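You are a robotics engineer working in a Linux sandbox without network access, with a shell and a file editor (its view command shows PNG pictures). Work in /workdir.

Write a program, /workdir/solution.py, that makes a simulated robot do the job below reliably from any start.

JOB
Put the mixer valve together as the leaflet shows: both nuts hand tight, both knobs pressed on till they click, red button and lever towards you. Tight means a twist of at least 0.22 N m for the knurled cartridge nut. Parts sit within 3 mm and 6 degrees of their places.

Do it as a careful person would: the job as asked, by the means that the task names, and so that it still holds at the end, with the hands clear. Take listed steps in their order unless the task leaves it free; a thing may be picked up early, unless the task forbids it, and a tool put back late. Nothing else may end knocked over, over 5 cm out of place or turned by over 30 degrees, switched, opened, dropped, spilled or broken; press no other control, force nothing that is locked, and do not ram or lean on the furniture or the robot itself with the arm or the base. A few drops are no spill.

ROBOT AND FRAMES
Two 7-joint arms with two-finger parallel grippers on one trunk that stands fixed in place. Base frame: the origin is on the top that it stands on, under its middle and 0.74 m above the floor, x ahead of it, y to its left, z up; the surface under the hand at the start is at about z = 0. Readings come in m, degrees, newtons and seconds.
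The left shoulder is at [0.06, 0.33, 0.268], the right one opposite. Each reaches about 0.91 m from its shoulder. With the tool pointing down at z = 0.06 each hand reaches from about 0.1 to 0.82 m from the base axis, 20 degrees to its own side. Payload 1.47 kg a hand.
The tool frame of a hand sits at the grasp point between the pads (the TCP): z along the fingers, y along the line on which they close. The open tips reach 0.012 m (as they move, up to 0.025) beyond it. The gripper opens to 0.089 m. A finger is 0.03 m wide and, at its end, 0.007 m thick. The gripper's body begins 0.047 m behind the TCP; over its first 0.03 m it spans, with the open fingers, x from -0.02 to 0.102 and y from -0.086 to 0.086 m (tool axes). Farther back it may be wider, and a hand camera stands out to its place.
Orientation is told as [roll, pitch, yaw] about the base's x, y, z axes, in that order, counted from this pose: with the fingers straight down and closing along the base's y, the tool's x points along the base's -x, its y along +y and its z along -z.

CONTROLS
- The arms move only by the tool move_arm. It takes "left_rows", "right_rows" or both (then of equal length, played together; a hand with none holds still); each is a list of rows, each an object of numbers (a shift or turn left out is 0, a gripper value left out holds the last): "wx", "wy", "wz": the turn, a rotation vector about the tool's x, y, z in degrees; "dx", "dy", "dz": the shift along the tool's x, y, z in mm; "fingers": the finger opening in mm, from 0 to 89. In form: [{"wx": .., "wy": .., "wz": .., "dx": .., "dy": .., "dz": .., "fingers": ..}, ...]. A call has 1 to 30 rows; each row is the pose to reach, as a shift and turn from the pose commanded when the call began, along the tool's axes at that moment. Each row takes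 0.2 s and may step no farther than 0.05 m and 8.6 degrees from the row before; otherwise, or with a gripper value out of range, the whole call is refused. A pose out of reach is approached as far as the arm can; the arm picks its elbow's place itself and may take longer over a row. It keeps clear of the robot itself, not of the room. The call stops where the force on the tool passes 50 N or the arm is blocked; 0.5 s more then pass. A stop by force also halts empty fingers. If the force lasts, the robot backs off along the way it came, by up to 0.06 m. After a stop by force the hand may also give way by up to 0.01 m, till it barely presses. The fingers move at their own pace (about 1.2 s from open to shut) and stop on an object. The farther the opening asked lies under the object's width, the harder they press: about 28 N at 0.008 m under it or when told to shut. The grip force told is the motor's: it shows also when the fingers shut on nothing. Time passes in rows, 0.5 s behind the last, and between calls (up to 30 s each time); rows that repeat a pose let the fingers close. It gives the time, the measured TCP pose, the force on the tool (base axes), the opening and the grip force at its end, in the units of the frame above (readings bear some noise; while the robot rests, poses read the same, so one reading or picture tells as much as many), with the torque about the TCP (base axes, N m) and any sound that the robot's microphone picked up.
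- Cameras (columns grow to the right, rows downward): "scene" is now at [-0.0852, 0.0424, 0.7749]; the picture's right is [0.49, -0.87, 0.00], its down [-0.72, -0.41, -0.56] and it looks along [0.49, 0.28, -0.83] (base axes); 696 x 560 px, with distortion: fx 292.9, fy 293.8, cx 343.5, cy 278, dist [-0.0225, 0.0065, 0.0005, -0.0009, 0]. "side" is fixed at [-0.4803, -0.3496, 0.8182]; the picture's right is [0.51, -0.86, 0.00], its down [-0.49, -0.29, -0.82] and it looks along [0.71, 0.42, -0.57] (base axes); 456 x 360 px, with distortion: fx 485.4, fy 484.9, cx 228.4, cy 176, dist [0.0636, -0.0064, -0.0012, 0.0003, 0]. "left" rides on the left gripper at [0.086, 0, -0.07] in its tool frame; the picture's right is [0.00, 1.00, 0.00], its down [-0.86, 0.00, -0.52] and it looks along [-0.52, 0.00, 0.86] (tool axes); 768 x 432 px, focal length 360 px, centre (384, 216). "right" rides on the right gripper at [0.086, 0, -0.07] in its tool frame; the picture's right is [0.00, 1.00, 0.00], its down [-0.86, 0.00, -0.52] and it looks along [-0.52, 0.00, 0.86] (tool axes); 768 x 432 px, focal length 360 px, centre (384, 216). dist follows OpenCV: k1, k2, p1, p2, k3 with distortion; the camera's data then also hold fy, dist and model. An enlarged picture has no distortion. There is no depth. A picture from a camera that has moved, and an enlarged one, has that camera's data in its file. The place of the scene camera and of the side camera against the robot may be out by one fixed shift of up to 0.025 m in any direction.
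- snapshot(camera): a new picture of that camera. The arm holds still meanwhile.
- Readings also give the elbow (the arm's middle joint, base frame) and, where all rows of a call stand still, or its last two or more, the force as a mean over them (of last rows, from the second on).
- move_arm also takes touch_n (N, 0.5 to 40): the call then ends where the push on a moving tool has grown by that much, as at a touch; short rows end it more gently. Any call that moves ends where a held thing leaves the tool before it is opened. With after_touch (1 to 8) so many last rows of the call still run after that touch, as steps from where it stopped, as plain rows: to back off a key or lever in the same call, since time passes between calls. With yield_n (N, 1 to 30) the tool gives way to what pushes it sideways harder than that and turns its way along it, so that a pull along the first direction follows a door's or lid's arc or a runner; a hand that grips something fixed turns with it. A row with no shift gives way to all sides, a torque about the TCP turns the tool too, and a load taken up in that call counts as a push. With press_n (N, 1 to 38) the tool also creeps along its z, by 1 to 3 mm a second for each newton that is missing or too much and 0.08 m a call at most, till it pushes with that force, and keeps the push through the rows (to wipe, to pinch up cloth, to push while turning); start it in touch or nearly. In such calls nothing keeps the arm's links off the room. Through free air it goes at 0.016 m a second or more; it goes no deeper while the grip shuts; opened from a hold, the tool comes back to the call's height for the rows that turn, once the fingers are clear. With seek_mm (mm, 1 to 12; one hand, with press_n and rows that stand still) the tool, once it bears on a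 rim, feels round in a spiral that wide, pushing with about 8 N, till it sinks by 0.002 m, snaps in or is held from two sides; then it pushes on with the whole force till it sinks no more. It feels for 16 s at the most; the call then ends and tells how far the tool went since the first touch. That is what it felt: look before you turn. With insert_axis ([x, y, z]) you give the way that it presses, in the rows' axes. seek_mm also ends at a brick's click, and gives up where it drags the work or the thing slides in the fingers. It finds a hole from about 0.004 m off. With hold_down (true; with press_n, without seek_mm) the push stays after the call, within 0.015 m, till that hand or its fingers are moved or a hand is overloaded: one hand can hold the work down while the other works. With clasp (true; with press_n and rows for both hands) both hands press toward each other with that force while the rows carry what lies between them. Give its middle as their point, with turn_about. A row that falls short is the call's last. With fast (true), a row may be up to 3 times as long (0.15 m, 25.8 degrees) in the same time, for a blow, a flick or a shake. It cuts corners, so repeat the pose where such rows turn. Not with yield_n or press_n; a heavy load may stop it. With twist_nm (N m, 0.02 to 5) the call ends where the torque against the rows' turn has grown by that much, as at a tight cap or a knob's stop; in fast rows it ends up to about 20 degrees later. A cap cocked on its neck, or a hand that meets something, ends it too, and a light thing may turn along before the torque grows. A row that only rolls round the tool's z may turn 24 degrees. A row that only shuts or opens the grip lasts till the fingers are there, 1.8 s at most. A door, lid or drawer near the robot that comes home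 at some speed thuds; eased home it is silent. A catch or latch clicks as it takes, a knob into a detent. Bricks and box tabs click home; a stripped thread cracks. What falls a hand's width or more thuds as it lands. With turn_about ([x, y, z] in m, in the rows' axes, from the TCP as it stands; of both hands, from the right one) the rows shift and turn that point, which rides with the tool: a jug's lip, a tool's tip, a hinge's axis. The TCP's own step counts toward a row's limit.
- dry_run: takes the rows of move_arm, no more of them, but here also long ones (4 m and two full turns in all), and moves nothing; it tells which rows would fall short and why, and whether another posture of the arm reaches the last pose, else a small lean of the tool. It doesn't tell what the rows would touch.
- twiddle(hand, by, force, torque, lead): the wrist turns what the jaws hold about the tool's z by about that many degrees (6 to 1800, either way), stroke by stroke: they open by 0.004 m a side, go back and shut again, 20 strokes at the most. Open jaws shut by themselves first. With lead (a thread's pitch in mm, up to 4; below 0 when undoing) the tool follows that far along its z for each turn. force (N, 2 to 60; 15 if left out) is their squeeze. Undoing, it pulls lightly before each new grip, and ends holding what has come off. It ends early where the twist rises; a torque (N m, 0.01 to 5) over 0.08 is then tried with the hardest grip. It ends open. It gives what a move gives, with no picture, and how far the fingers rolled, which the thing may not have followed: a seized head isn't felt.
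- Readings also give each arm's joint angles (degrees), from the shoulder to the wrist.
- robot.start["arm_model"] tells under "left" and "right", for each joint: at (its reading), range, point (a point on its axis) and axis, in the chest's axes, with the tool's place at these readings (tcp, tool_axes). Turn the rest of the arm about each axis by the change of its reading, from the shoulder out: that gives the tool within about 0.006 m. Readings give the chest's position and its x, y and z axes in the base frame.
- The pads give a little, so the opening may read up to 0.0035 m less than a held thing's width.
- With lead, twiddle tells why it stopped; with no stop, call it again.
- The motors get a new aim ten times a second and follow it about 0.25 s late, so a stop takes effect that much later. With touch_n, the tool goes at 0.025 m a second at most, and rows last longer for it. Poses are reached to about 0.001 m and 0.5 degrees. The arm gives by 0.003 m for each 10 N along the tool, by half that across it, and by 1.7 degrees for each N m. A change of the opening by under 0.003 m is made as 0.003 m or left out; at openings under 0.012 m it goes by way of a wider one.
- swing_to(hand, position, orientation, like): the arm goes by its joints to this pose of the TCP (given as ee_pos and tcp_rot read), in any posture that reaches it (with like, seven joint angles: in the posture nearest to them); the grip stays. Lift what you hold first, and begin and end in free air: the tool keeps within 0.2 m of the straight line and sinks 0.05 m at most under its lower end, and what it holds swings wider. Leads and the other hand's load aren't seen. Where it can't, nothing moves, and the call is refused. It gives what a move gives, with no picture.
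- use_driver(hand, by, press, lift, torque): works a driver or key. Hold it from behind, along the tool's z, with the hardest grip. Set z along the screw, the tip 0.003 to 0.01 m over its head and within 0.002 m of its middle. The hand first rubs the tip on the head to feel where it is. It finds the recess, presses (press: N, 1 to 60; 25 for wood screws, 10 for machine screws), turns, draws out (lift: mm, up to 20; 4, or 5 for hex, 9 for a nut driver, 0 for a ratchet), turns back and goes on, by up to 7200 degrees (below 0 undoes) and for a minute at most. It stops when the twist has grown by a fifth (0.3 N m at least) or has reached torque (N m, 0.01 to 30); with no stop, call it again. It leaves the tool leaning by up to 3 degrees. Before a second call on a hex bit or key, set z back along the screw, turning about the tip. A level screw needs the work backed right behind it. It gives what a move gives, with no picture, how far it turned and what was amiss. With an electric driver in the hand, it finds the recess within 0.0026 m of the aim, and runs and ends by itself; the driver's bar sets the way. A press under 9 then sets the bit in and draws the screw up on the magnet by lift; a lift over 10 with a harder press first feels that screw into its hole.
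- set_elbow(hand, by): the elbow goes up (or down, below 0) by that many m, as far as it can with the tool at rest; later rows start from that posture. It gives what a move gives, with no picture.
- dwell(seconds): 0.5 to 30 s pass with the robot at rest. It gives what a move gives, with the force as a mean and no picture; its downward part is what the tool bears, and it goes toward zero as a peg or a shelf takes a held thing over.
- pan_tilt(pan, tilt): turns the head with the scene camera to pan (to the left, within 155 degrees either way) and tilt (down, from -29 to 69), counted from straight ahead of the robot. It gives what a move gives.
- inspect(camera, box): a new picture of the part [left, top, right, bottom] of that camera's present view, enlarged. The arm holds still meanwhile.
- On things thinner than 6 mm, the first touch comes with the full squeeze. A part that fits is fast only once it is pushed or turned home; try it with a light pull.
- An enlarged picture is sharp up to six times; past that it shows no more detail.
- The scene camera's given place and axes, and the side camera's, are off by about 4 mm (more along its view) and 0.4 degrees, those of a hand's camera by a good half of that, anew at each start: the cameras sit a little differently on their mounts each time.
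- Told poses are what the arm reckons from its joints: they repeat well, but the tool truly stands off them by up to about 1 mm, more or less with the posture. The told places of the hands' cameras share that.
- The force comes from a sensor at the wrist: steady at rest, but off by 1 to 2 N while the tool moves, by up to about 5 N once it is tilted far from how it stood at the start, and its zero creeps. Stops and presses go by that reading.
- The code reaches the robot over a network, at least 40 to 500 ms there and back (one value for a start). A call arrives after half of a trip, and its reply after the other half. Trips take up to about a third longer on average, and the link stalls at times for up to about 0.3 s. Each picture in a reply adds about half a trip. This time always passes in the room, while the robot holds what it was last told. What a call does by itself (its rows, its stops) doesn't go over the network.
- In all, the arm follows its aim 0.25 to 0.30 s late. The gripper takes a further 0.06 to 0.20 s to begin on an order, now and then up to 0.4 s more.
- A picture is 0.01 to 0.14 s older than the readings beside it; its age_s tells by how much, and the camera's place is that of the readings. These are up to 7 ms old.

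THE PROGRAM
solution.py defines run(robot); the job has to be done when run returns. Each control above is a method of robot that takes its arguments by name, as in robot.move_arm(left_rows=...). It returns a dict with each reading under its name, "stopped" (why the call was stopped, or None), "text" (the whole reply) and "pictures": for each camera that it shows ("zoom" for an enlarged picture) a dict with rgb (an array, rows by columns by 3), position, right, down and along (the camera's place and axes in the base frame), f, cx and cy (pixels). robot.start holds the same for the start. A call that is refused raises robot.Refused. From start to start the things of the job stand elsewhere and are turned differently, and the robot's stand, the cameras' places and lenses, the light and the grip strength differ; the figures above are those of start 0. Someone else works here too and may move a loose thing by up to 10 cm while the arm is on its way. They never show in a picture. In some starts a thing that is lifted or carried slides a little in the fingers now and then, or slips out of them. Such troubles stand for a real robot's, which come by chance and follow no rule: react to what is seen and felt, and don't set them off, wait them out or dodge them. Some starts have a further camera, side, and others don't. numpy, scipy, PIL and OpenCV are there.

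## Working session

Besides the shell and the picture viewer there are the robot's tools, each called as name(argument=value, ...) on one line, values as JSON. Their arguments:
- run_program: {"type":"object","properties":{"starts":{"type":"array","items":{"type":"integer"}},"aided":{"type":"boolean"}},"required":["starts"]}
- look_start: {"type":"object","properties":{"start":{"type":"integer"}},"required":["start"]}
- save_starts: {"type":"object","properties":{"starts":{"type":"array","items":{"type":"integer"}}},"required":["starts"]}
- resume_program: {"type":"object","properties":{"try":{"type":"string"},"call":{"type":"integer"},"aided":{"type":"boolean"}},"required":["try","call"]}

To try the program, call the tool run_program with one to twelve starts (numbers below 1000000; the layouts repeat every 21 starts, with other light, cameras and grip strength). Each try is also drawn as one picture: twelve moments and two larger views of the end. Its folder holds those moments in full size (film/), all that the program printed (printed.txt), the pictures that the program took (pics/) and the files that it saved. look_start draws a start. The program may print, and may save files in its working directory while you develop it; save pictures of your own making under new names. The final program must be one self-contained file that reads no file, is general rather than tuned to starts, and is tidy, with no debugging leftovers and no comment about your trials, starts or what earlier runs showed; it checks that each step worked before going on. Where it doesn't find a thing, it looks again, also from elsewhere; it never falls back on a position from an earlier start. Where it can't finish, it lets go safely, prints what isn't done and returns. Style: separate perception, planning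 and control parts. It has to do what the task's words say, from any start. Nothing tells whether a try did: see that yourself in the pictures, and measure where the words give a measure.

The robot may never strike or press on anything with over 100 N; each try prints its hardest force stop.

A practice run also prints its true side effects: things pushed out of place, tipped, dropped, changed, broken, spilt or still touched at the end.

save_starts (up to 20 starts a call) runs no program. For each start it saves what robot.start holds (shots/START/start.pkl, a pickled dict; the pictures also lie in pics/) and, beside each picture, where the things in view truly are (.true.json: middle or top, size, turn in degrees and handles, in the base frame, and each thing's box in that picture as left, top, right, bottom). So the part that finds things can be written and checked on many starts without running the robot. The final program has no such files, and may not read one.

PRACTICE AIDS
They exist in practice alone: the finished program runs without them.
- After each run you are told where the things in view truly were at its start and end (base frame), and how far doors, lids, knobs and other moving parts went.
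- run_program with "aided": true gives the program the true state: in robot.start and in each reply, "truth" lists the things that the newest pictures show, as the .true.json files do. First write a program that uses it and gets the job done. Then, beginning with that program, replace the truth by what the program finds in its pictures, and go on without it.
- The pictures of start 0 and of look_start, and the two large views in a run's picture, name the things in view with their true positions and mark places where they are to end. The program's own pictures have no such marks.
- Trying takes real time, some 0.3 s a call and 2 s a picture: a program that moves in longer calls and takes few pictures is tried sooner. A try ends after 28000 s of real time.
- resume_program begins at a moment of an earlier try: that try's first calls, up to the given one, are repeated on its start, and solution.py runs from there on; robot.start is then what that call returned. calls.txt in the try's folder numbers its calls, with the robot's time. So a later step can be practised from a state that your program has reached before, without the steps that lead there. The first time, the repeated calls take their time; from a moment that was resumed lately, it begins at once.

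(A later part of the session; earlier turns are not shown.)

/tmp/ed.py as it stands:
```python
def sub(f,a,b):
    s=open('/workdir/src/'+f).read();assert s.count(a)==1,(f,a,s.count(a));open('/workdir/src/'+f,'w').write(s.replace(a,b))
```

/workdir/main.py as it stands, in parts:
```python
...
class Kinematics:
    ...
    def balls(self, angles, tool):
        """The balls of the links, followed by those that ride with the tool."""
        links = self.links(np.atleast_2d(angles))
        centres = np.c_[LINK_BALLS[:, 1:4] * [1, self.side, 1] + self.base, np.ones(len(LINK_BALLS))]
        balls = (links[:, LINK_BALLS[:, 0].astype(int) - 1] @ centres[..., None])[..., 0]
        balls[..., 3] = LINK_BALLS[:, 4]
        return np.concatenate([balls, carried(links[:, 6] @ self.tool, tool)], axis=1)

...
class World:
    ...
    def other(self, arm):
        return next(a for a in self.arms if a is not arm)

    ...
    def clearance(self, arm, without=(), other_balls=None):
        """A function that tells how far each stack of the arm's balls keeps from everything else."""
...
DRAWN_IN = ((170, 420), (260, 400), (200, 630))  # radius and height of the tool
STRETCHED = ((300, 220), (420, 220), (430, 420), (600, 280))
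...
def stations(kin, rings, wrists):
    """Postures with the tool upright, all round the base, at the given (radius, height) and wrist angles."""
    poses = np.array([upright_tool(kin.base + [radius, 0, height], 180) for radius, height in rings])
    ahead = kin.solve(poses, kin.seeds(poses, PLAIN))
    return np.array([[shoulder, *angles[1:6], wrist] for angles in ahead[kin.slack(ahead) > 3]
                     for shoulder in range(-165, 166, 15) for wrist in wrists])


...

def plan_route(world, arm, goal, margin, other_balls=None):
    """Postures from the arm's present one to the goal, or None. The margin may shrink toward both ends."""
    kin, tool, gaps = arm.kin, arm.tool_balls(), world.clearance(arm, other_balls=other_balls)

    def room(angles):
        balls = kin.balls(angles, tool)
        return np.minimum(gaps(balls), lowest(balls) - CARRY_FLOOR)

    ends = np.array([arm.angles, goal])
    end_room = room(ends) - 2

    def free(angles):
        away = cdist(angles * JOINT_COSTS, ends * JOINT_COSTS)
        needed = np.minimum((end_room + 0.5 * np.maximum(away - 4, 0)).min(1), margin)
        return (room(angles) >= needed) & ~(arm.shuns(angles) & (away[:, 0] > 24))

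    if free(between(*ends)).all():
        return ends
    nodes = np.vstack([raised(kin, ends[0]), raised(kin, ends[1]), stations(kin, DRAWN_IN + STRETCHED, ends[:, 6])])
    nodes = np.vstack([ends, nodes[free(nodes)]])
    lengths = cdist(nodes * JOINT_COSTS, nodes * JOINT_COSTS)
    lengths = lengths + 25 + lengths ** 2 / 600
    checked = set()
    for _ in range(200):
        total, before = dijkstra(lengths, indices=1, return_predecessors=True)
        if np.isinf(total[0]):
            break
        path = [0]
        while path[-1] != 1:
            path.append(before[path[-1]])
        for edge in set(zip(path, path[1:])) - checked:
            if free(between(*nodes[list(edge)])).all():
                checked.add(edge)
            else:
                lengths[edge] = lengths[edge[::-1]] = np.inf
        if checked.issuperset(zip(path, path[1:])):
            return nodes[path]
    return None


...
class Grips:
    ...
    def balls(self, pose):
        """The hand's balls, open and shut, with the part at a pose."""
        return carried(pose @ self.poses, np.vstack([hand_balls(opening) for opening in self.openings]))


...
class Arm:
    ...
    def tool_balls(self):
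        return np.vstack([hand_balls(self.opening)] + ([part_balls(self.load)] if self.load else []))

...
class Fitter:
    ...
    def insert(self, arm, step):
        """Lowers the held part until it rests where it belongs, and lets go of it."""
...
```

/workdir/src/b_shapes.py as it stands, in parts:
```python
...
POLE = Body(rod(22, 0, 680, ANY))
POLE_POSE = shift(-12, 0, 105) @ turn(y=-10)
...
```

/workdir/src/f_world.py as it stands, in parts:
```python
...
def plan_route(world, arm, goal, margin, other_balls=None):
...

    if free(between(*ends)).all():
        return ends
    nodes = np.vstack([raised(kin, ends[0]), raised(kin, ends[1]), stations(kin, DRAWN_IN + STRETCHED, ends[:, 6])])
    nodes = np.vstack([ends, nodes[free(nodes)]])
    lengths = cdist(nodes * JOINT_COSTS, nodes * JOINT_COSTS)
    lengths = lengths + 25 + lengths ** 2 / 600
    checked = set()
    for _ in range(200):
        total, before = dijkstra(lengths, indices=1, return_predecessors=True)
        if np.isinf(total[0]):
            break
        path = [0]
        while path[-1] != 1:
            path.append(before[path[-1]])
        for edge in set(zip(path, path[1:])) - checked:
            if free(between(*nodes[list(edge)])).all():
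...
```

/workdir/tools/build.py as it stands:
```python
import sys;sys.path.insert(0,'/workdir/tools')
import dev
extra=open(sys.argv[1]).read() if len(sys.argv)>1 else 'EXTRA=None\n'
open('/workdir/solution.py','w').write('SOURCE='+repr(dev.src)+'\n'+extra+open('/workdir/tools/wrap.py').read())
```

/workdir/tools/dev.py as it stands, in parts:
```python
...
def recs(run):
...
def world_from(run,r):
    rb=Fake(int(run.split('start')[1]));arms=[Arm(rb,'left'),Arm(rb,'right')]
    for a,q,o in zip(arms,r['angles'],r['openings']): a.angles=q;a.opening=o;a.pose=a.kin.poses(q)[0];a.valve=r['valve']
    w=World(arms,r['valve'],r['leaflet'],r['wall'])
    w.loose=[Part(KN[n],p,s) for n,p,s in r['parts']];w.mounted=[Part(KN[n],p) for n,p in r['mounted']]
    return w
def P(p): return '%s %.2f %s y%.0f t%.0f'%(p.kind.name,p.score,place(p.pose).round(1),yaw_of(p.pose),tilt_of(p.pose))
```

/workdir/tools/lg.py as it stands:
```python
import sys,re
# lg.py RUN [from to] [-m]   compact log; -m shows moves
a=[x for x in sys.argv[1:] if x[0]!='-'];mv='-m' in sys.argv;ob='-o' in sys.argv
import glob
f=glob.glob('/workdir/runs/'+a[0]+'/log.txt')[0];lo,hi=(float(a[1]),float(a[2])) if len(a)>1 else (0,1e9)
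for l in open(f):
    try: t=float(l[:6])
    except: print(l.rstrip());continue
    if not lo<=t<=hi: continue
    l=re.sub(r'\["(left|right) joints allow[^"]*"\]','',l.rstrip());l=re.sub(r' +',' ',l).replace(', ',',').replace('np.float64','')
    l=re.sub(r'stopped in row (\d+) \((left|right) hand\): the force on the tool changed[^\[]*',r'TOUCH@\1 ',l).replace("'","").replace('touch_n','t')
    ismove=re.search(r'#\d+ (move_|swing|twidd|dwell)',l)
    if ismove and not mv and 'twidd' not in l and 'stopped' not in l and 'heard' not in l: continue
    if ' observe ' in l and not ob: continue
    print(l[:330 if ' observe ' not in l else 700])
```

```bash
cd /workdir; python3 tools/lg.py 029_start17 | grep -v " fallen " | cut -c1-230 | tail -40; cat tools/wrap.py | head -120
```

```text
 290.1 #138 plan_part_view 0.4s (right,16.59,detours 0,[216.6,129.1,190.6],lean 0,[71,5,0,117,0,58,131])
 297.1 #141 refind face plate 0.89 [206.0,145.5,9.2] y-136.9 t13.3 was face plate 0.85 [206.2,145.7,7.9] y-137.2 t10.6
 297.1 #141 refind face plate 0.85 [206.1,145.7,8.6] y-137.0 t12.7 was face plate 0.84 [206.2,147.0,6.7] y-136.7 t10.5
 297.1 #141 TRUE [([0.206,0.146,0.011],14,-136.0)]
 297.1 #141 plan_grasp 1.3s (right,160.78,detours 1,[206.4,144.2,27.8],lean 2,[73,23,0,125,0,30,-61])
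 310.1 #145 refind face plate 0.79 [206.1,147.6,6.9] y-136.2 t13.8 was face plate 0.80 [206.2,147.6,6.9] y-136.3 t13.8
 310.1 #145 refind face plate 0.80 [206.1,147.6,6.8] y-136.2 t13.8 was face plate 0.89 [206.0,145.5,9.2] y-136.9 t13.3
 310.1 #145 TRUE [([0.206,0.146,0.011],14,-136.0)]
 310.1 #145 plan_grasp 1.0s (right,148.5,detours 1,[207.1,146.5,25.5],lean 2,[72,24,0,123,3,32,-64])
 326.6 #150 plan_part_view 0.4s (right,5.19,detours 0,[189.1,156.7,135.8],lean 0,[75,13,0,117,0,50,-75])
 337.6 #153 refind face plate 0.79 [206.4,147.9,7.0] y-136.3 t13.9 was face plate 0.67 [206.4,147.8,6.7] y-136.2 t13.9
 337.6 #153 refind face plate 0.79 [206.4,147.9,7.0] y-136.3 t13.9 was face plate 0.68 [205.8,147.4,6.9] y-136.4 t14.1
 337.6 #153 TRUE [([0.206,0.146,0.011],14,-136.0)]
 337.6 #153 plan_grasp 0.9s (right,148.52,detours 1,[207.4,146.8,25.6],lean 2,[72,24,0,123,3,33,-64])
 359.1 #158 plan_search 0.1s (right,-0.29,detours 0,[215.4,249.7,240.0],lean 0,[75,25,0,81,0,73,45])
 366.7 #160 plan_part_view 0.4s (right,21.43,detours 0,[216.5,163.3,135.2],lean 0,[72,15,0,114,0,51,12])
 377.5 #163 refind face plate 0.84 [205.6,147.1,7.0] y-136.3 t13.5 was face plate 0.64 [205.5,147.1,6.9] y-136.2 t13.4
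 377.5 #163 refind face plate 0.84 [205.6,147.1,7.0] y-136.3 t13.5 was face plate 0.60 [206.5,146.0,6.2] y-137.2 t0.0
 377.5 #163 TRUE [([0.206,0.146,0.011],14,-136.0)]
 377.5 #163 plan_grasp 1.1s (right,164.68,detours 1,[206.4,146.1,25.6],lean 1,[73,24,0,123,2,32,-63])
 390.6 #167 refind face plate 0.79 [205.6,146.9,6.9] y-136.1 t14.0 was face plate 0.60 [205.6,146.7,6.7] y-136.1 t13.7
 390.6 #167 refind face plate 0.79 [205.5,146.9,7.0] y-136.1 t14.0 was face plate 0.84 [205.6,147.1,7.0] y-136.3 t13.5
 390.6 #167 TRUE [([0.206,0.146,0.011],14,-136.0)]
 390.6 #167 plan_grasp 0.9s (right,148.85,detours 1,[206.6,145.8,25.6],lean 2,[72,24,0,123,3,32,-64])
 409.3 #172 plan_search 0.1s (left,-0.27,detours 0,[480.1,330.2,260.0],lean 0,[0,-11,0,123,0,68,45])
 433.8 #186 scene shift [0.1,-8.5,-13.1]
 433.8 #186 leaflet 0.9 [487.3,-51.7,0.0,-0.0,-0.0,-126.7]
 433.8 #186 plan_search 0.1s (right,-0.51,detours 0,[-303.7,-119.8,260.0],lean 0,[150,-11,0,123,0,68,-45])
 449.3 #188 plan_part_view 0.4s (right,24.15,detours 0,[189.8,147.2,129.0],lean 0,[75,12,0,120,0,49,-105])
 449.3 #188 plan_travel 16.7s None
 449.3 #188 EXC in travel Setback(there is no free way)
 449.3 #188 plan_search 0.1s (left,-0.22,detours 0,[259.4,445.3,300.0],lean 0,[-30,-51,0,145,0,86,-45])
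 477.3 #190 plan_search 0.1s (left,-0.26,detours 0,[660.1,330.2,240.0],lean 0,[0,26,0,81,0,74,45])
 488.2 #192 plan_part_view 0.4s (left,36.4,detours 0,[206.9,127.3,135.6],lean 0,[54,-39,0,167,0,53,-36])
 499.1 #195 refind face plate 0.83 [205.7,145.8,7.3] y-136.9 t12.8 was face plate 0.53 [206.3,147.0,5.3] y-136.9 t8.0
 499.1 #195 refind face plate 0.83 [206.0,146.6,6.0] y-136.9 t9.7 was face plate 0.52 [206.3,147.9,6.7] y-136.3 t12.8
 499.1 #195 TRUE [([0.206,0.146,0.011],14,-136.0)]
 499.1 #195 plan_grasp 0.9s (right,204.57,detours 1,[205.8,146.4,24.6],lean 2,[108,30,-35,121,24,37,-76])
 505.3 #196 plan_travel 12.4s None
 505.3 #196 EXC in travel Setback(there is no free way)
"""Dev wrapper: runs main.py with logging."""
import sys,time,pickle,traceback,os,types
import numpy as np
def run(robot):
    M=types.ModuleType('mainmod');sys.modules['mainmod']=M
    exec(compile(SOURCE,'main.py','exec'),M.__dict__)
    np.set_printoptions(precision=2,suppress=True,linewidth=250)
    log=open('log.txt','w');rec=[];state={'t':0,'n':0}
    def L(*a): print('%6.1f #%d'%(state['t'],state['n']),*a,file=log,flush=True)
    M.L=L
    def f(x): return np.round(np.asarray(x,float),1).tolist()
    class R:
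        Refused=robot.Refused;start=robot.start
        def __getattr__(s,name):
            def call(**kw):
                state['n']+=1
                if time.time()-t0>5400: raise KeyboardInterrupt
                try: r=getattr(robot,name)(**kw)
                except robot.Refused as e: L('REFUSED',name,e);raise
                state['t']=r.get('time',state['t'])
                if name=='twiddle' and not state.get('tk'): state['tk']=1;L('keys',[k for k in r if not k.startswith(('left','right'))])
                if r.get('heard'): L('HEARD',r['heard'])
                if 'truth' in r and r['truth']: state['truth']=r['truth']
                h=kw.get('hand') or ('left' if 'left_rows' in kw else 'right' if 'right_rows' in kw else None)
                if h and h+'_ee_pos' in r:
                    ex=[l for l in r['text'].split('\n') if l and 'joints allow' not in l and not l.startswith(('left_','right_','chest','head pan','time','stopped'))]
                    o={k:v for k,v in kw.items() if k not in('hand','left_rows','right_rows','position','orientation','like')}
                    rows=kw.get(h+'_rows')
                    L('  ',name[:5],h[0],(len(rows),{k:round(v,1) for k,v in rows[-1].items() if abs(v)>.05 or k=='fingers'}) if rows else '',o or '','->',f(np.array(r[h+'_ee_pos'])*1000),r[h+'_tcp_rot'],'q',np.round(r[h+'_joint angles']).astype(int).tolist(),
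                      ('dq %.0f'%abs(np.array(r[h+'_joint angles'])-kw['like']).max()) if 'like' in kw else '','F',r[h+'_contact_force'],'Mz',r[h+'_moment'][2],'w',round(r[h+'_width']*1000,1),(r['stopped'] or '')[:110],ex or '')
                if name in('inspect','snapshot'): state['told']=M.camera_pose(list(r['pictures'].values())[0])
                return r
            return call
    orig=M.Arm.look
    def look(s,*a):
        v=orig(s,*a);v.n=state['n'];v.tool=s.pose;v.hand=s.hand;v.told=state['told'];return v
    M.Arm.look=look
    def six(p): return f(M.as_six(p))
    def P(p): return '%s %.2f %s y%.1f t%.1f'%(p.kind.name,p.score,f(M.place(p.pose)),M.yaw_of(p.pose),M.tilt_of(p.pose))
    def hook(owner,name,after=None,before=None):
        o=getattr(owner,name,None)
        if o is None: return
        def w(*a,**k):
            if before: before(*a,**k)
            t=time.process_time()
            try: r=o(*a,**k)
            except Exception as e:
                if not getattr(e,'seen',0):
                    e.seen=1;L('EXC in',name,repr(e));print('%.0f'%state['t'],name,repr(e)[:110])
                raise
            dt=time.process_time()-t
            if after: after(r,dt,*a,**k)
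            return r
        setattr(owner,name,w)
    def keep(tag,view,**kw): rec.append(dict(tag=tag,n=getattr(view,'n',state['n']),camera=view.pose,tcp=getattr(view,'tool',None),hand=getattr(view,'hand',None),told=getattr(view,'told',None),wood=view.wood,**kw))
    hook(M,'find_valve',lambda r,dt,*a:L('valve',round(r[0],2),six(r[1]) if r[1] is not None else None,'wood',a[0].wood))
    hook(M,'find_leaflet',lambda r,dt,*a:L('leaflet',round(r[0],2),six(r[1])))
    hook(M,'find_wall',lambda r,dt,*a:L('wall',six(M.inv(a[1])@r)))
    hook(M,'find_valve_closely',lambda r,dt,*a:L('valve closely',round(r[0],2),six(r[1]),'wood',a[0].wood))
    def fm(r,dt,views,valve):
        L('mount error',M.as_six(r[0]),'valve',M.as_six(r[1]),[round(M.score_of(v.posed(v.pose@r[0]),M.VALVE_TOP,r[1]),2) for v in views])
        for v in views: keep('cal',v,error=r[0],valve=r[1])
    hook(M,'fit_mount',fm)
    NOM=M.frame([0,1,0],[-.856,0,-.517],[-.517,0,.856],[86,0,-70])
    hook(M.Lookout,'calibrate',lambda r,dt,s,arm:L('mount vs nominal',arm.hand,M.as_six(M.inv(NOM)@arm.mount)))
    hook(M,'align_to_valve',lambda r,dt,*a:L('scene shift',f(r.eye-a[0].eye)))
    def ob(r,dt,s,view,*a,**k):
        L('observe %.1fs'%dt,' | '.join(P(p) for p in s.world.loose));keep('observe',view,parts=[(p.kind.name,p.pose,p.score) for p in s.world.loose],valve=s.world.valve,leaflet=s.world.leaflet,wall=s.world.wall,angles=[x.angles for x in s.arms],openings=[x.opening for x in s.arms],wanted=[k.name for k in s.wanted],mounted=[(p.kind.name,p.pose) for p in s.world.mounted],window=a)
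    hook(M.Lookout,'observe',ob)
    def rf(r,dt,view,part,*a): L('refind',P(r),'was',P(part));keep('refind',view,kind=r.kind.name,pose=r.pose,start=part.pose,score=r.score)
    hook(M,'refind',rf)
    def ih(r,dt,view,part,tool,opening):
        a,b=M.inv(tool)@part.pose,M.inv(tool)@r.pose
        L('in hand %.1fs'%dt,r.kind.name,round(r.score,2),'change',M.place(b)-M.place(a),M.as_six(b@M.inv(a))[3:],'hold',M.place(b));keep('hand',view,kind=r.kind.name,pose=r.pose,start=part.pose,tool=tool,opening=opening,score=r.score)
    hook(M,'find_in_hand',ih)
    def os_(r,dt,view,kind,seat,*a):
        L('on seat',kind.name,round(r.score,2),M.as_six(M.inv(seat)@r.pose));keep('seat',view,kind=kind.name,pose=r.pose,start=seat,score=r.score)
    hook(M,'find_on_seat',os_)
    def ap(tag): return lambda r,dt,*a,**k:(tag!='plan_grasp' or not state.get('sd')) and L(tag,'%.1fs'%dt,(r.arm.hand,round(float(r.cost),2),'detours %d'%r.detours,f(M.place(r.low)),'lean %.0f'%(180-M.tilt_of(r.low)),np.round(r.low_angles).astype(int).tolist()) if r else None)
    hook(M,'plan_grasp',ap('plan_grasp'));hook(M,'plan_set_down',lambda r,dt,*a:(state.update(sd=0),ap('plan_set_down')(r,dt)),before=lambda *a:state.update(sd=1));hook(M,'plan_search_view',ap('plan_search'));hook(M,'plan_part_view',ap('plan_part_view'));hook(M,'plan_fastening',ap('plan_fastening'))
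    hook(M,'plan_travel',lambda r,dt,*a:(dt>1 or r is None) and L('plan_travel %.1fs'%dt,r and [len(x) for x in r]))
    hook(M.Fitter,'carry_out',before=lambda s,step:L('=== STEP',step.name))
    lg=M.Arm.let_go
    def let_go(s,o):
        if s.load: L('let go',P(s.held()),'bottom %.1f'%s.held().bottom)
        lg(s,o)
    M.Arm.let_go=let_go
    hook(M,'find_fallen',lambda r,dt,*a:L('fallen %.1fs'%dt,P(r),'mid',f(r.middle)))
    hook(M,'find_fallen_plate',lambda r,dt,*a:L('fallen %.1fs'%dt,P(r),'mid',f(r.middle)))
    for o,n in ((M.Fitter,'fit'),(M.Handler,'set_down'),(M.Lookout,'travel'),(M.Fitter,'withdraw'),(M.Fitter,'insert')): hook(o,n)
    hook(M.Handler,'set_down',before=lambda s,arm,*a:print(' %.0f down'%state['t'],end=' '))
    hook(M.Lookout,'search',before=lambda s:print('s',end=''))
    t0=time.time()
    try:
        EXTRA(M,L,state,keep) if EXTRA else None
        M.run(R())
    except KeyboardInterrupt: print('DEV CUT')
    except Exception:
        L(traceback.format_exc());print(traceback.format_exc()[-500:])
    finally:
        pickle.dump(rec,open('rec.pkl','wb'));print('t',state['t'],'real %.0f cpu %.0f'%(time.time()-t0,time.process_time()))
```

```bash
cd /workdir; cat > /tmp/rt.py <<'EOF'
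import sys;sys.path.insert(0,'/workdir/tools')
from dev import *
run='029_start17'
R=[r for r in recs(run) if r['tag']=='observe']
r=[r for r in R if r['n']<=188][-1]
print(r['n'],r['angles'],r['openings'])
w=world_from(run,r)
arm=w.arms[1]
print([P(p) for p in w.loose])
goal=np.array([75,5,0,117,0,58,-105.])
kin=arm.kin;tool=arm.tool_balls()
gaps=w.clearance(arm)
for nm,rings in (('drawn',DRAWN_IN),('str',STRETCHED)):
  for ring in rings:
    for wr in (-105,-45,45,135):
        st=stations(kin,[ring],[wr])
        if len(st): print(nm,ring,wr,st[0,1:6].round(),gaps(kin.balls(st,tool)).round().astype(int)[11:].tolist())
print('here',gaps(kin.balls(arm.angles,tool)))
print(POLE_POSE, POLE.low,POLE.high)
EOF
python3 /tmp/rt.py; grep -n "POLE\|STAND\|GUARD\|ARM_FOOT" src/b_shapes.py
```

```text
188 [array([  2.7, -10.4,  -2.6, 122.8,  -0.5,  67.7,  45.4]), array([146.2, -10.3,   3.3, 122.6,   0.9,  68. , -46.1])] [70.0, 66.5]
['stop ring 0.95 [439.7 141.5   0. ] y0 t0', 'cartridge nut 0.89 [ 220.7 -204.1    0. ] y0 t0', 'sleeve 0.88 [299.    3.3   0. ] y0 t0', 'lever knob 0.87 [-33.2  98.9   0. ] y-37 t0', 'cartridge nut 0.85 [107.5 -37.4   0. ] y0 t0', 'sleeve 0.78 [419.3 289.7   0. ] y0 t0', 'temperature knob 0.76 [531.3 273.8   0. ] y-91 t0', 'blue cartridge 0.76 [369.9 263.    0. ] y0 t0', 'white cartridge 0.63 [ 107.7 -135.7    0. ] y0 t0', 'face plate 0.50 [209.8 147.2  -0. ] y-138 t0']
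drawn (170, 420) -105 [-54.   0. 125.   0. 109.] [42, 44, 44, 44, 44, 7, -21, -35, -34, -25, -15, 8]
drawn (170, 420) -45 [-54.   0. 125.   0. 109.] [44, 44, 44, 44, 44, 7, -21, -35, -34, -25, -15, 8]
drawn (170, 420) 45 [-54.   0. 125.   0. 109.] [7, 44, 44, 44, 44, 7, -21, -35, -34, -25, -15, 8]
drawn (170, 420) 135 [-54.   0. 125.   0. 109.] [44, 44, 44, 44, 44, 7, -21, -35, -34, -25, -15, 8]
drawn (260, 400) -105 [-40.   0. 122.   0.  97.] [-18, 34, 44, 44, 44, 40, 24, 7, 24, 34, 41, 44]
drawn (260, 400) -45 [-40.   0. 122.   0.  97.] [-16, 42, 44, 44, 44, 40, 24, -12, 13, 34, 41, 44]
drawn (260, 400) 45 [-40.   0. 122.   0.  97.] [-53, 7, 44, 44, 44, 40, 24, 13, -12, 28, 41, 44]
drawn (260, 400) 135 [-40.   0. 122.   0.  97.] [-16, 42, 44, 44, 44, 40, 24, 8, 13, 34, 41, 44]
drawn (200, 630) -105 [-17.   0.  57.   0. 140.] [22, 44, 44, 44, 44, 44, 44, 44, 44, 44, 44, 44]
drawn (200, 630) -45 [-17.   0.  57.   0. 140.] [24, 44, 44, 44, 44, 44, 44, 44, 44, 44, 44, 44]
drawn (200, 630) 45 [-17.   0.  57.   0. 140.] [-13, 34, 44, 44, 44, 44, 44, 44, 44, 44, 44, 44]
drawn (200, 630) 135 [-17.   0.  57.   0. 140.] [24, 44, 44, 44, 44, 44, 44, 44, 44, 44, 44, 44]
str (300, 220) -105 [-34.   0. 149.   0.  65.] [-44, -12, 43, 44, 44, 44, 8, -34, -19, 44, 44, 44]
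str (300, 220) -45 [-34.   0. 149.   0.  65.] [-43, 1, 24, 44, 44, 44, 5, -17, -7, 44, 44, 44]
str (300, 220) 45 [-34.   0. 149.   0.  65.] [-80, -11, 9, 44, 44, 44, 20, -27, -22, 44, 44, 44]
str (300, 220) 135 [-34.   0. 149.   0.  65.] [-43, 2, 24, 44, 44, 44, 20, -35, -7, 44, 44, 44]
str (420, 220) -105 [ -9.   0. 128.   0.  61.] [-125, -39, 2, 44, 44, 44, 23, -11, -46, 7, 44, 44]
str (420, 220) -45 [ -9.   0. 128.   0.  61.] [-123, -35, -17, 44, 44, 37, 29, -11, -46, 7, 44, 44]
str (420, 220) 45 [ -9.   0. 128.   0.  61.] [-160, -65, -5, 44, 44, 44, 34, -14, -46, 7, 44, 44]
str (420, 220) 135 [ -9.   0. 128.   0.  61.] [-123, -35, -17, 44, 44, 44, 38, -11, -46, 7, 44, 44]
str (430, 420) -105 [-7.  0. 93.  0. 94.] [-131, -43, 44, 44, 44, 44, 44, 14, -47, -19, 44, 44]
str (430, 420) -45 [-7.  0. 93.  0. 94.] [-130, -35, 44, 44, 44, 44, 44, -4, -47, -19, 44, 44]
str (430, 420) 45 [-7.  0. 93.  0. 94.] [-167, -70, 44, 44, 44, 44, 44, -11, -47, -19, 44, 44]
str (430, 420) 135 [-7.  0. 93.  0. 94.] [-130, -35, 44, 44, 44, 44, 44, -4, -47, -19, 44, 44]
str (600, 280) -105 [25.  0. 75. -0. 80.] [-200, -120, -9, 44, 37, -1, -69, -9, -34, -2, 44, 44]
str (600, 280) -45 [25.  0. 75. -0. 80.] [-198, -112, 8, 44, 44, -1, -77, -9, -34, -2, 44, 44]
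str (600, 280) 45 [25.  0. 75. -0. 80.] [-198, -147, -8, 44, 26, -1, -78, -9, -34, -2, 44, 44]
str (600, 280) 135 [25.  0. 75. -0. 80.] [-198, -112, 8, 44, 44, -1, -77, -9, -34, -2, 44, 44]
here [43.99]
[[  0.98   0.    -0.17 -12.  ]
 [  0.     1.     0.     0.  ]
 [  0.17   0.     0.98 105.  ]
 [  0.     0.     0.     1.  ]] [-22. -22.   0.] [ 22.  22. 680.]
248:ARM_FOOT = Body(rod(64, 0, 18, ANY), rod(49, 0, 170, ANY), Block((-115, -30, 0), (-40, 30, 80)))
249:STAND = Body(rod(51, 0, 46, ANY), rod(39, 46, 90, ANY), Block((-106, -28, 83), (75, 28, 108)),
251:POLE = Body(rod(22, 0, 680, ANY))
252:POLE_POSE = shift(-12, 0, 105) @ turn(y=-10)
255:STAND_GUARD = Body(rod(57, 0, 52, ANY))
256:OWN_GUARD = Body(rod(88, 0, 75, ANY), rod(74, 0, 170, ANY))
257:OTHER_GUARD = Body(rod(88, 0, 75, ANY), rod(77, 0, 325, ANY))
```

```bash
cd /workdir; cat > /tmp/rt.py <<'EOF'
import sys;sys.path.insert(0,'/workdir/tools')
from dev import *
import inspect
run='029_start17'
R=[r for r in recs(run) if r['tag']=='observe']
r=[r for r in R if r['n']<=188][-1]
w=world_from(run,r)
arm=w.arms[1]
goal=np.array([75,5,0,117,0,58,-105.])
src=inspect.getsource(M.plan_route)
def variant(*subs):
    s=src
    for a,b in subs:
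        assert a in s,a
        s=s.replace(a,b)
    s=s.replace("return nodes[path]","print('rounds',_,len(nodes));return nodes[path]")
    g=dict(M.__dict__);exec(s,g);return g['plan_route']
for nm,f in (('many',variant(('range(200)','range(5000)'))),):
    t=time.time();p=f(w,arm,goal,25);print(nm,time.time()-t);print(p)
EOF
python3 /tmp/rt.py
```

```text
rounds 560 156
many 3.6981234550476074
[[ 146.2   -10.3     3.3   122.6     0.9    68.    -46.1 ]
 [ 135.    -16.88    0.     56.5     0.    140.38 -105.  ]
 [  90.    -16.88    0.     56.5     0.    140.38 -105.  ]
 [  75.      5.      0.    117.      0.     58.   -105.  ]]
```

```bash
cd /workdir; cat > /tmp/rt.py <<'EOF'
import sys;sys.path.insert(0,'/workdir/tools')
from dev import *
import inspect
src=inspect.getsource(M.plan_route)
def variant(*subs):
    s=src
    for a,b in subs:
        assert a in s,a
        s=s.replace(a,b)
    s=s.replace("return nodes[path]","return _").replace("return ends","return -1").replace("return None","return -_-2")
    g=dict(M.__dict__);exec(s,g);return g['plan_route']
fa=variant(('range(200)','range(3000)'))
fb=variant(('range(200)','range(3000)'),("    checked = set()\n","    apart_=abs(nodes[:,None]-nodes)\n    lengths[(apart_[...,0]>50)&(apart_[...,1:6].max(-1)>30)]+=150\n    checked = set()\n"))
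rng=np.random.default_rng(0)
for run in ['029_start17','028_start210','028_start204','028_start201']:
    R=[r for r in recs(run) if r['tag']=='observe']
    w=world_from(run,R[0])
    for arm in w.arms:
        o=w.other(arm);o.angles=stations(o.kin,[(170,420)],[0])[9]
        st=stations(arm.kin, ((230, 300), (420, 260), (600, 240)), (-135, -45, 45, 135))
        st=st[w.clearance(arm)(arm.kin.balls(st,arm.tool_balls()))>30]
        res=[]
        for k in range(12):
            a,b=st[rng.choice(len(st),2)]
            if k<6: a=st[st[:,0]>100][rng.integers((st[:,0]>100).sum())]
            arm.angles=a
            t=time.time();x=fa(w,arm,b,25);t1=time.time();y=fb(w,arm,b,25)
            if x!=-1: res.append((int(a[0]),int(b[0]),x,y,round(t1-t,1),round(time.time()-t1,1)))
        print(run,arm.hand,res,flush=True)
EOF
python3 /tmp/rt.py
```

```text
029_start17 left [(150, 30, 65, 121, 0.6, 0.9), (105, 75, 2, 2, 0.1, 0.1), (135, -165, 25, 25, 0.4, 0.4), (165, 30, 295, 95, 2.3, 0.8), (165, 0, 506, 199, 3.9, 1.5), (150, 30, 77, 126, 0.6, 0.9), (165, -75, 41, 13, 0.6, 0.2), (-150, 165, 640, 590, 5.9, 5.2)]
029_start17 right [(150, -120, -3001, -3001, 43.6, 40.4), (150, -165, -3001, -3001, 43.3, 39.3), (165, 60, 208, 223, 1.6, 1.9), (150, -150, -3001, -3001, 42.8, 40.2), (150, -135, -3001, -3001, 43.2, 35.7), (150, 60, 311, 97, 2.2, 0.8), (45, 150, 450, 342, 2.8, 2.1), (-135, 165, -3001, -3001, 36.6, 38.3), (-135, 165, -3001, -3001, 40.9, 30.0), (-165, 165, -3001, -3001, 36.5, 32.1)]
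Still running in the background as job /tmp/bash_jobs.1000/387a2b43d115 (pid 10774).
```

```bash
cd /workdir; sleep 240; cat /tmp/bash_jobs.1000/387a2b43d115/stdout; kill -- -$(cat /tmp/bash_jobs.1000/387a2b43d115/pid)
```

```text
029_start17 left [(150, 30, 65, 121, 0.6, 0.9), (105, 75, 2, 2, 0.1, 0.1), (135, -165, 25, 25, 0.4, 0.4), (165, 30, 295, 95, 2.3, 0.8), (165, 0, 506, 199, 3.9, 1.5), (150, 30, 77, 126, 0.6, 0.9), (165, -75, 41, 13, 0.6, 0.2), (-150, 165, 640, 590, 5.9, 5.2)]
029_start17 right [(150, -120, -3001, -3001, 43.6, 40.4), (150, -165, -3001, -3001, 43.3, 39.3), (165, 60, 208, 223, 1.6, 1.9), (150, -150, -3001, -3001, 42.8, 40.2), (150, -135, -3001, -3001, 43.2, 35.7), (150, 60, 311, 97, 2.2, 0.8), (45, 150, 450, 342, 2.8, 2.1), (-135, 165, -3001, -3001, 36.6, 38.3), (-135, 165, -3001, -3001, 40.9, 30.0), (-165, 165, -3001, -3001, 36.5, 32.1)]
028_start210 left [(135, -45, 28, 23, 0.3, 0.3), (150, -165, 835, 224, 9.2, 2.9), (165, -90, 461, 259, 4.4, 2.4), (165, -105, 627, 168, 5.6, 1.5), (-45, 150, 40, 26, 0.4, 0.3), (-75, 135, 26, 31, 0.3, 0.4)]
028_start210 right [(165, 45, 560, 144, 3.1, 0.8), (150, -135, -3001, -3001, 29.6, 28.8), (150, 30, 401, 78, 2.4, 0.5), (150, -135, -3001, -3001, 27.5, 28.4), (30, -105, 105, 58, 0.7, 0.4), (45, -165, 898, 267, 6.5, 2.1), (150, 30, 93, 53, 0.6, 0.4)]
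028_start204 left [(165, -150, 454, 214, 4.4, 2.1), (105, 15, 1, 0, 0.1, 0.0), (165, -15, 386, 169, 3.0, 1.4), (165, -30, 409, 206, 3.0, 1.6), (150, 0, 467, 40, 3.7, 0.4), (150, -135, 0, 0, 0.1, 0.1)]
```

```bash
cd /workdir; python3 - <<'EOF'
import sys;sys.path.insert(0,'/tmp')
from ed import sub
sub('f_world.py','for _ in range(200):','for _ in range(1000):')
EOF
python3 tools/build.py; ls -la solution.py; head -c 600 solution.py; echo
```

```text
-rw-r--r-- 1 agent agent 133296 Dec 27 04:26 solution.py
SOURCE='"""Assembles the mixer valve in the leaflet\'s order, with two arms and their cameras.\n\nLengths are in mm, angles in degrees, poses are 4 x 4 matrices in the base frame.\nThe valve\'s own frame has its origin on the bench under its middle, x from the red to the\nblue pipe end and y to the back. A part\'s frame has its origin in the middle of its foot.\n"""\nimport itertools\nfrom dataclasses import dataclass, replace\nfrom functools import cached_property, lru_cache, partial\n\nimport cv2\nimport numpy as np\nfrom scipy.optimize import least_squares\nfrom scipy.sparse.csgraph import 
```

```bash
cd /workdir; cat src/a_geometry.py src/b_shapes.py
```

```text
"""Assembles the mixer valve in the leaflet's order, with two arms and their cameras.

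Lengths are in mm, angles in degrees, poses are 4 x 4 matrices in the base frame.
The valve's own frame has its origin on the bench under its middle, x from the red to the
blue pipe end and y to the back. A part's frame has its origin in the middle of its foot.
"""
import itertools
from dataclasses import dataclass, replace
from functools import cached_property, lru_cache, partial

import cv2
import numpy as np
from scipy.optimize import least_squares
from scipy.sparse.csgraph import dijkstra
from scipy.spatial.distance import cdist
from scipy.spatial.transform import Rotation

cv2.setNumThreads(1)

# =============================================================================
# Geometry
# =============================================================================

UP = np.array([0.0, 0.0, 1.0])
inv = np.linalg.inv
norm = np.linalg.norm


def shift(x=0.0, y=0.0, z=0.0):
    pose = np.eye(4)
    pose[:3, 3] = x, y, z
    return pose


def turn(x=0.0, y=0.0, z=0.0):
    """The pose of a rotation vector."""
    pose = np.eye(4)
    pose[:3, :3] = Rotation.from_rotvec(np.radians([x, y, z])).as_matrix()
    return pose


def nudge(six):
    """The pose of a shift followed by a rotation vector."""
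    return shift(*six[:3]) @ turn(*six[3:])


def as_six(pose):
    return np.r_[pose[:3, 3], np.degrees(Rotation.from_matrix(pose[:3, :3]).as_rotvec())]


def frame(x, y, z, origin):
    """A pose from three nearly square axes."""
    u, _, vt = np.linalg.svd(np.column_stack([x, y, z]))
    pose = shift(*origin)
    pose[:3, :3] = u @ vt
    return pose


def apply(pose, points):
    return np.asarray(points) @ pose[:3, :3].T + pose[:3, 3]


def place(pose):
    return pose[:3, 3]


def unit(vectors):
    return vectors / np.maximum(norm(vectors, axis=-1, keepdims=True), 1e-9)


def heading(vector):
    return float(np.degrees(np.arctan2(vector[1], vector[0])))


def yaw_of(pose):
    return heading(pose[:3, 0])


def tilt_of(pose):
    return float(np.degrees(np.arccos(np.clip(pose[2, 2], -1, 1))))


def wrap(angle):
    return (angle + 180) % 360 - 180


def apart(a, b):
    """The level distance between two poses."""
    return float(norm(place(a)[:2] - place(b)[:2]))


def disc(reach, step):
    """Level offsets on a grid, up to a distance."""
    line = np.arange(-int(reach / step), int(reach / step) + 1) * float(step)
    x, y = (a.ravel() for a in np.meshgrid(line, line))
    return np.c_[x, y, 0 * x][np.hypot(x, y) <= reach + 0.45 * step]


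DOWN = turn(y=180)


def upright_tool(position, yaw):
    """The tool pose with the fingers straight down."""
    return shift(*position) @ turn(z=yaw) @ DOWN


def finger_reach(opening):
    """How far the finger tips stand beyond the TCP; they swing on 55 mm links."""
    return float(np.sqrt(55.0 ** 2 - (opening / 2 - 9) ** 2) - 30)

# =============================================================================
# Shapes of the valve and its parts
# =============================================================================

RED, BLUE, BRASS, GREY, DARK, CHROME, ANY = range(7)
LIFT_OFF = 0.15  # sight lines start this far outside a surface


def ring_points(radius, count):
    """Points on a level circle, with the outward and the forward direction at each."""
    angle = (np.arange(count) + 0.5) * 2 * np.pi / count
    out = np.c_[np.cos(angle), np.sin(angle), np.zeros(count)]
    return radius * out, out, np.cross(UP, out)


def spread(start, end, spacing):
    """Points along a line, clear of its ends."""
    count = max(1, round(norm(np.subtract(end, start)) / spacing))
    return np.linspace(start, end, 2 * count + 1)[1::2]


def rows_of(*columns):
    """A table with one row for each point of the first column."""
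    return np.column_stack([np.broadcast_to(c, (len(columns[0]), np.shape(c)[-1])) for c in columns])


def box_distance(points, low, high):
    gap = np.maximum(low - points, points - high)
    return np.minimum(gap.max(-1), 0) + norm(np.maximum(gap, 0), axis=-1)


class Lathe:
    """A body of revolution. Its profile lists (radius, height, paint of the face that follows),
    outward along the foot, up the outside and inward along the top."""

    def __init__(self, *profile, pose=shift()):
        self.pose = pose
        self.corners = np.array([corner[:2] for corner in profile], float)
        self.paints = [corner[2] for corner in profile]
        self.ends = np.roll(self.corners, -1, axis=0)
        run = self.ends - self.corners
        self.normals = run[:, ::-1] * [1, -1] / norm(run, axis=1)[:, None]
        self.radius, top = self.corners.max(0)
        self.low = np.array([-self.radius, -self.radius, self.corners[:, 1].min()])
        self.high = np.array([self.radius, self.radius, top])
        cells = (self.corners - [0, self.low[2]]) * 20
        self.section = np.zeros(cells.max(0).astype(int)[::-1] + 3, np.uint8)
        cv2.fillPoly(self.section, [np.round(cells + [0, 1]).astype(np.int32)], 1)

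    def contains(self, p):
        row = np.clip((p[..., 2] - self.low[2]) * 20 + 1.5, 0, self.section.shape[0] - 1)
        column = np.minimum(np.hypot(p[..., 0], p[..., 1]) * 20 + 0.5, self.section.shape[1] - 1)
        return self.section[row.astype(int), column.astype(int)] > 0

    def distance(self, p):
        radial = np.hypot(p[..., 0], p[..., 1]) - self.radius
        axial = np.maximum(self.low[2] - p[..., 2], p[..., 2] - self.high[2])
        return np.minimum(np.maximum(radial, axial), 0) + np.hypot(np.maximum(radial, 0), np.maximum(axial, 0))

    def creases(self, spacing):
        for (radius, z), (nr, nz) in zip(self.corners, self.normals + np.roll(self.normals, 1, axis=0)):
            if radius > 0:
                points, out, forward = ring_points(radius, max(10, round(6.3 * radius / spacing)))
                yield rows_of(points + z * UP, (nr * out + nz * UP) / np.hypot(nr, nz), forward)

    def outlines(self, eye, spacing):
        level = np.hypot(eye[0], eye[1])
        for (r0, z0), (r1, z1) in zip(self.corners, self.ends):
            if abs(r0 - r1) < 0.2 and z1 - z0 > 3 and level > r0:
                for side in (-1, 1):
                    angle = np.arctan2(eye[1], eye[0]) + side * np.arccos(r0 / level)
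                    out = np.array([np.cos(angle), np.sin(angle), 0])
                    yield rows_of(spread(r0 * out + z0 * UP, r0 * out + z1 * UP, spacing), out, UP)

    def skin(self, spacing):
        for start, end, (nr, nz), paint in zip(self.corners, self.ends, self.normals, self.paints):
            for radius, z in spread(start, end, spacing) if paint != ANY else ():
                points, out, _ = ring_points(radius, max(4, round(6.3 * radius / spacing)))
                yield rows_of(points + z * UP, nr * out + nz * UP, [paint])


def rod(radius, bottom, top, paint, pose=shift()):
    return Lathe((0, bottom, paint), (radius, bottom, paint), (radius, top, paint), (0, top, ANY), pose=pose)


class Block:
    """A box, perhaps with upright holes (x, y, radius)."""

    def __init__(self, low, high, paint=ANY, sides=None, holes=(), pose=shift()):
        self.low, self.high = np.array(low, float), np.array(high, float)
        self.paints = [paint if sides is None else sides] * 2 + [paint]
        self.holes, self.pose = holes, pose

    def in_hole(self, p, margin=0.0):
        found = np.zeros(p.shape[:-1], bool)
        for x, y, radius in self.holes:
            found |= np.hypot(p[..., 0] - x, p[..., 1] - y) < radius + margin
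        return found

    def contains(self, p):
        return ((p > self.low) & (p < self.high)).all(-1) & ~self.in_hole(p)

    def distance(self, p):
        return box_distance(p, self.low, self.high)

    def creases(self, spacing):
        for axis, signs in itertools.product(range(3), itertools.product((-1, 1), repeat=2)):
            out, forward = np.insert(signs, axis, 0), np.eye(3)[axis]
            start, end = np.where(out > 0, self.high, self.low), np.where(out < 0, self.low, self.high)
            if norm(end - start) > 2:
                yield rows_of(spread(start, end, spacing), out / np.sqrt(2), forward)
        for (x, y, radius), (z, side) in itertools.product(self.holes, ((self.low[2], -1), (self.high[2], 1))):
            points, out, forward = ring_points(radius, round(6.3 * radius / spacing))
            yield rows_of(points + [x, y, z], (side * UP - out) / np.sqrt(2), forward)

    def outlines(self, eye, spacing):
        return ()

    def skin(self, spacing):
        for axis, (corner, side) in itertools.product(range(3), ((self.low, -1), (self.high, 1))):
            if self.paints[axis] != ANY:
                lines = [[corner[k]] if k == axis else spread(self.low[k], self.high[k], spacing) for k in range(3)]
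                points = np.array(list(itertools.product(*lines)))
                yield rows_of(points[~self.in_hole(points, 1)], side * np.eye(3)[axis], [self.paints[axis]])


def moved_rows(pose, table):
    """Rows of point, outward direction and forward direction or paint, in another frame."""
    table = table.copy()
    table[:, :3] = apply(pose, table[:, :3])
    for k in range(3, table.shape[1] - 2, 3):
        table[:, k:k + 3] = table[:, k:k + 3] @ pose[:3, :3].T
    return table


class Body:
    """A rigid thing made of lathes and blocks."""

    def __init__(self, *pieces, spacing=1.5):
        self.pieces, self.spacing = pieces, spacing
        self.backs = [inv(piece.pose) for piece in pieces]
        corners = np.vstack([apply(p.pose, list(itertools.product(*zip(p.low, p.high)))) for p in pieces])
        self.low, self.high = corners.min(0), corners.max(0)
        self.middle = (self.low + self.high) / 2
        self.size = norm(self.high - self.low) / 2

    def contains(self, points):
        return np.any([p.contains(apply(back, points)) for p, back in zip(self.pieces, self.backs)], axis=0)

    def distance(self, points):
        return np.min([p.distance(apply(back, points)) for p, back in zip(self.pieces, self.backs)], axis=0)

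    @cached_property
    def creases(self):
        table = np.vstack([moved_rows(p.pose, rows) for p in self.pieces for rows in p.creases(self.spacing)])
        return table[~self.contains(table[:, :3] + LIFT_OFF * table[:, 3:6])]

    @cached_property
    def corners(self):
        """A few points that outline the body."""
        return self.creases[np.unique((self.creases[:, :3] / 4).round(), axis=0, return_index=True)[1], :3]

    @cached_property
    def skin(self):
        """Painted points; a later piece covers an earlier one."""
        table = np.zeros((0, 7))
        for piece, back in zip(self.pieces, self.backs):
            table = table[~piece.contains(apply(back, table[:, :3] - LIFT_OFF * table[:, 3:6]))]
            table = np.vstack([table] + [moved_rows(piece.pose, rows) for rows in piece.skin(2 * self.spacing)])
        return table

    def blocks(self, points, eye):
        """Whether the body stands between each point and the eye."""
        way = eye - points + 1e-9
        one, other = (self.low - points) / way, (self.high - points) / way
        enter = np.maximum(np.minimum(one, other).max(1), 0.3 / norm(way, axis=1))
        leave = np.minimum(np.maximum(one, other).min(1), 1)
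        hit = enter < leave
        shares = enter[hit, None] + (leave - enter)[hit, None] * np.linspace(0.05, 1, 32) ** 2
        hit[hit] = self.contains(points[hit, None] + way[hit, None] * shares[..., None]).any(1)
        return hit

    def in_sight(self, table, eye):
        return table[~self.blocks(table[:, :3] + LIFT_OFF * table[:, 3:6], eye)]

    def edges_from(self, eye, most=10000):
        outlines = [moved_rows(p.pose, rows) for p, back in zip(self.pieces, self.backs)
                    for rows in p.outlines(apply(back, eye), self.spacing)]
        table = np.vstack([self.creases] + outlines)
        return self.in_sight(table[::1 + len(table) // most], eye)

    def skin_from(self, eye, up, most):
        """Painted points in sight. Chrome counts as grey where it mirrors the ceiling; only upright bores are dark."""
        way = eye - self.skin[:, :3]
        way /= norm(way, axis=1)[:, None]
        facing = (way * self.skin[:, 3:6]).sum(1)
        table = self.skin.copy()
        table[(table[:, 6] == DARK) & (abs(up[2]) < 0.8), 6] = ANY
        table[(table[:, 6] == CHROME) & (2 * facing * (table[:, 3:6] @ up) - way @ up > 0.3), 6] = GREY
        groups = [table[(table[:, 6] == paint) & (facing > 0.2)] for paint in range(CHROME)]
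        return self.in_sight(np.vstack([group[::1 + len(group) // most] for group in groups]), eye)


def cartridge_body(paint, *band):
    return Body(Lathe((0, 0, paint), (10.9, 0, ANY), (12, 3.2, ANY), (12, 4.8, paint), *band,
                      (12, 20.4, ANY), (12, 21.9, paint), (11.9, 26.4, paint), (9, 26.4, paint),
                      (9, 41, paint), (8.1, 42.6, paint), (0, 42.6, ANY)),
                Lathe((0, 42, ANY), (3.95, 42, BRASS), (3.95, 60.8, BRASS), (3, 62.5, BRASS), (0, 62.5, ANY)))


WHITE_CARTRIDGE = cartridge_body(GREY, (12, 8.0, ANY), (12, 17.0, ANY))
BLUE_CARTRIDGE = cartridge_body(BLUE)
NUT = Body(Lathe((15.5, 0, BRASS), (17.65, 0, BRASS), (17.65, 14.6, BRASS), (16.95, 16, BRASS),
                 (9.65, 16, BRASS), (9.65, 9.3, BRASS), (15.5, 9.3, BRASS)))
STOP_RING = Body(Lathe((10.25, 0, RED), (14.75, 0, RED), (14.75, 8.9, RED), (10.25, 8.9, RED),
                       (9.3, 7.5, RED), (9.3, 1.4, RED)))
SLEEVE = Body(Lathe((19.3, 0, CHROME), (21.1, 0, CHROME), (21.1, 45, CHROME), (19.3, 45, ANY),
                    (18.45, 43.6, DARK), (18.45, 1.4, ANY)))
FACE_PLATE = Body(Block((-88, -28, 0), (88, 28, 8), GREY, ANY, holes=[(-42, 0, 21.9), (42, 0, 21.9)]),
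                  rod(5.9, 7.6, 8, ANY, shift(76)), rod(5.9, 7.6, 8, RED, shift(-76, 12)),
                  rod(5.9, 7.6, 8, BLUE, shift(-76, -12)), spacing=2.0)
BARE_KNOB = Body(Lathe((6.3, 0, CHROME), (20.7, 0, CHROME), (20.7, 27.4, ANY), (19.5, 29, CHROME), (0, 29, ANY),
                       (0, 17, ANY), (4.1, 17, ANY), (4.1, 2.2, ANY)))
TEMPERATURE_KNOB = Body(*BARE_KNOB.pieces, Block((-4.4, -25.7, 17.5), (4.4, -12.3, 30.5), RED))
LEVER_KNOB = Body(*BARE_KNOB.pieces, Block((-1.2, -19, 28.6), (1.2, -4, 29), ANY),
                  rod(3.9, 19, 47.7, CHROME, shift(z=22.3) @ turn(x=90)))

BORE_X = 42.0
MOUTHS = np.array([[-BORE_X, 0, 73], [BORE_X, 0, 73]])
BOSS = ((12.25, 48, ANY), (15, 48, BRASS), (15, 73, BRASS), (13.5, 73, BRASS), (12.25, 71.7, BRASS))
POST = ((0, 48, ANY), (5, 48, BRASS), (5, 67, BRASS), (3.9, 68, BRASS), (0, 68, ANY))
VALVE_TOP = Body(*[Lathe(*BOSS, pose=shift(x)) for x in (-BORE_X, BORE_X)],
                 *[Lathe(*POST, pose=shift(x)) for x in (-75, 0, 75)])
VALVE = Body(Block((-134, -55, 0), (134, 55, 16)), Block((-81, -22, 16), (81, 22, 48), BRASS),
             Block((-12, 22, 21), (12, 40, 45)), *VALVE_TOP.pieces,
             *[rod(4, 16, 23, ANY, shift(x, y)) for x in (-68, 68) for y in (-34, 34)],
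             *[rod(radius, near, far, paint, shift(z=33) @ turn(y=90 * side))
               for side, cap in ((-1, RED), (1, BLUE))
               for radius, near, far, paint in ((11.5, 81, 95, ANY), (7.5, 95, 118, ANY), (8.3, 118, 132, cap))],
             spacing=2.0)
PLATE_REST = Body(Block((-73, -160, 0), (-55, -104, 12)), Block((75, -160, 0), (93, -104, 12)),
                  Block((-55, -142, 0), (75, -122, 12)))

SHEET = shift(y=-96) @ turn(x=60.5)
LEAFLET = Body(Block((-210, 0, -2), (210, 304, 0), GREY, ANY, pose=SHEET), spacing=8.0)
EASEL = Body(Block((-216, -6, -60), (216, 310, 6), pose=SHEET), Block((-216, -20, 0), (216, 105, 130)))
WALL = Body(Block((-1500, -20, -100), (1500, 300, 1500)))
ARM_FOOT = Body(rod(64, 0, 18, ANY), rod(49, 0, 170, ANY), Block((-115, -30, 0), (-40, 30, 80)))
STAND = Body(rod(51, 0, 46, ANY), rod(39, 46, 90, ANY), Block((-106, -28, 83), (75, 28, 108)),
             rod(37, 83, 108, ANY, shift(-72)))
POLE = Body(rod(22, 0, 680, ANY))
POLE_POSE = shift(-12, 0, 105) @ turn(y=-10)

# The robot keeps its hands out of these, round the stand, the arm's own foot and the other arm's.
STAND_GUARD = Body(rod(57, 0, 52, ANY))
OWN_GUARD = Body(rod(88, 0, 75, ANY), rod(74, 0, 170, ANY))
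OTHER_GUARD = Body(rod(88, 0, 75, ANY), rod(77, 0, 325, ANY))


@lru_cache(maxsize=None)
def fingers_body(opening):
    """The two fingers in the tool frame."""
    tip, pad = finger_reach(opening), opening / 2
    sizes = ((15.5, pad, pad + 9, tip - 16, tip + 0.5), (15.5, pad, pad + 14, tip - 42, tip - 16),
             (18, pad - 2, pad + 36, -60, tip - 38))
    return Body(*[Block((-x, inner, back), (x, outer, front), pose=turn(z=side))
                  for side in (0, 180) for x, inner, outer, back, front in sizes])
```

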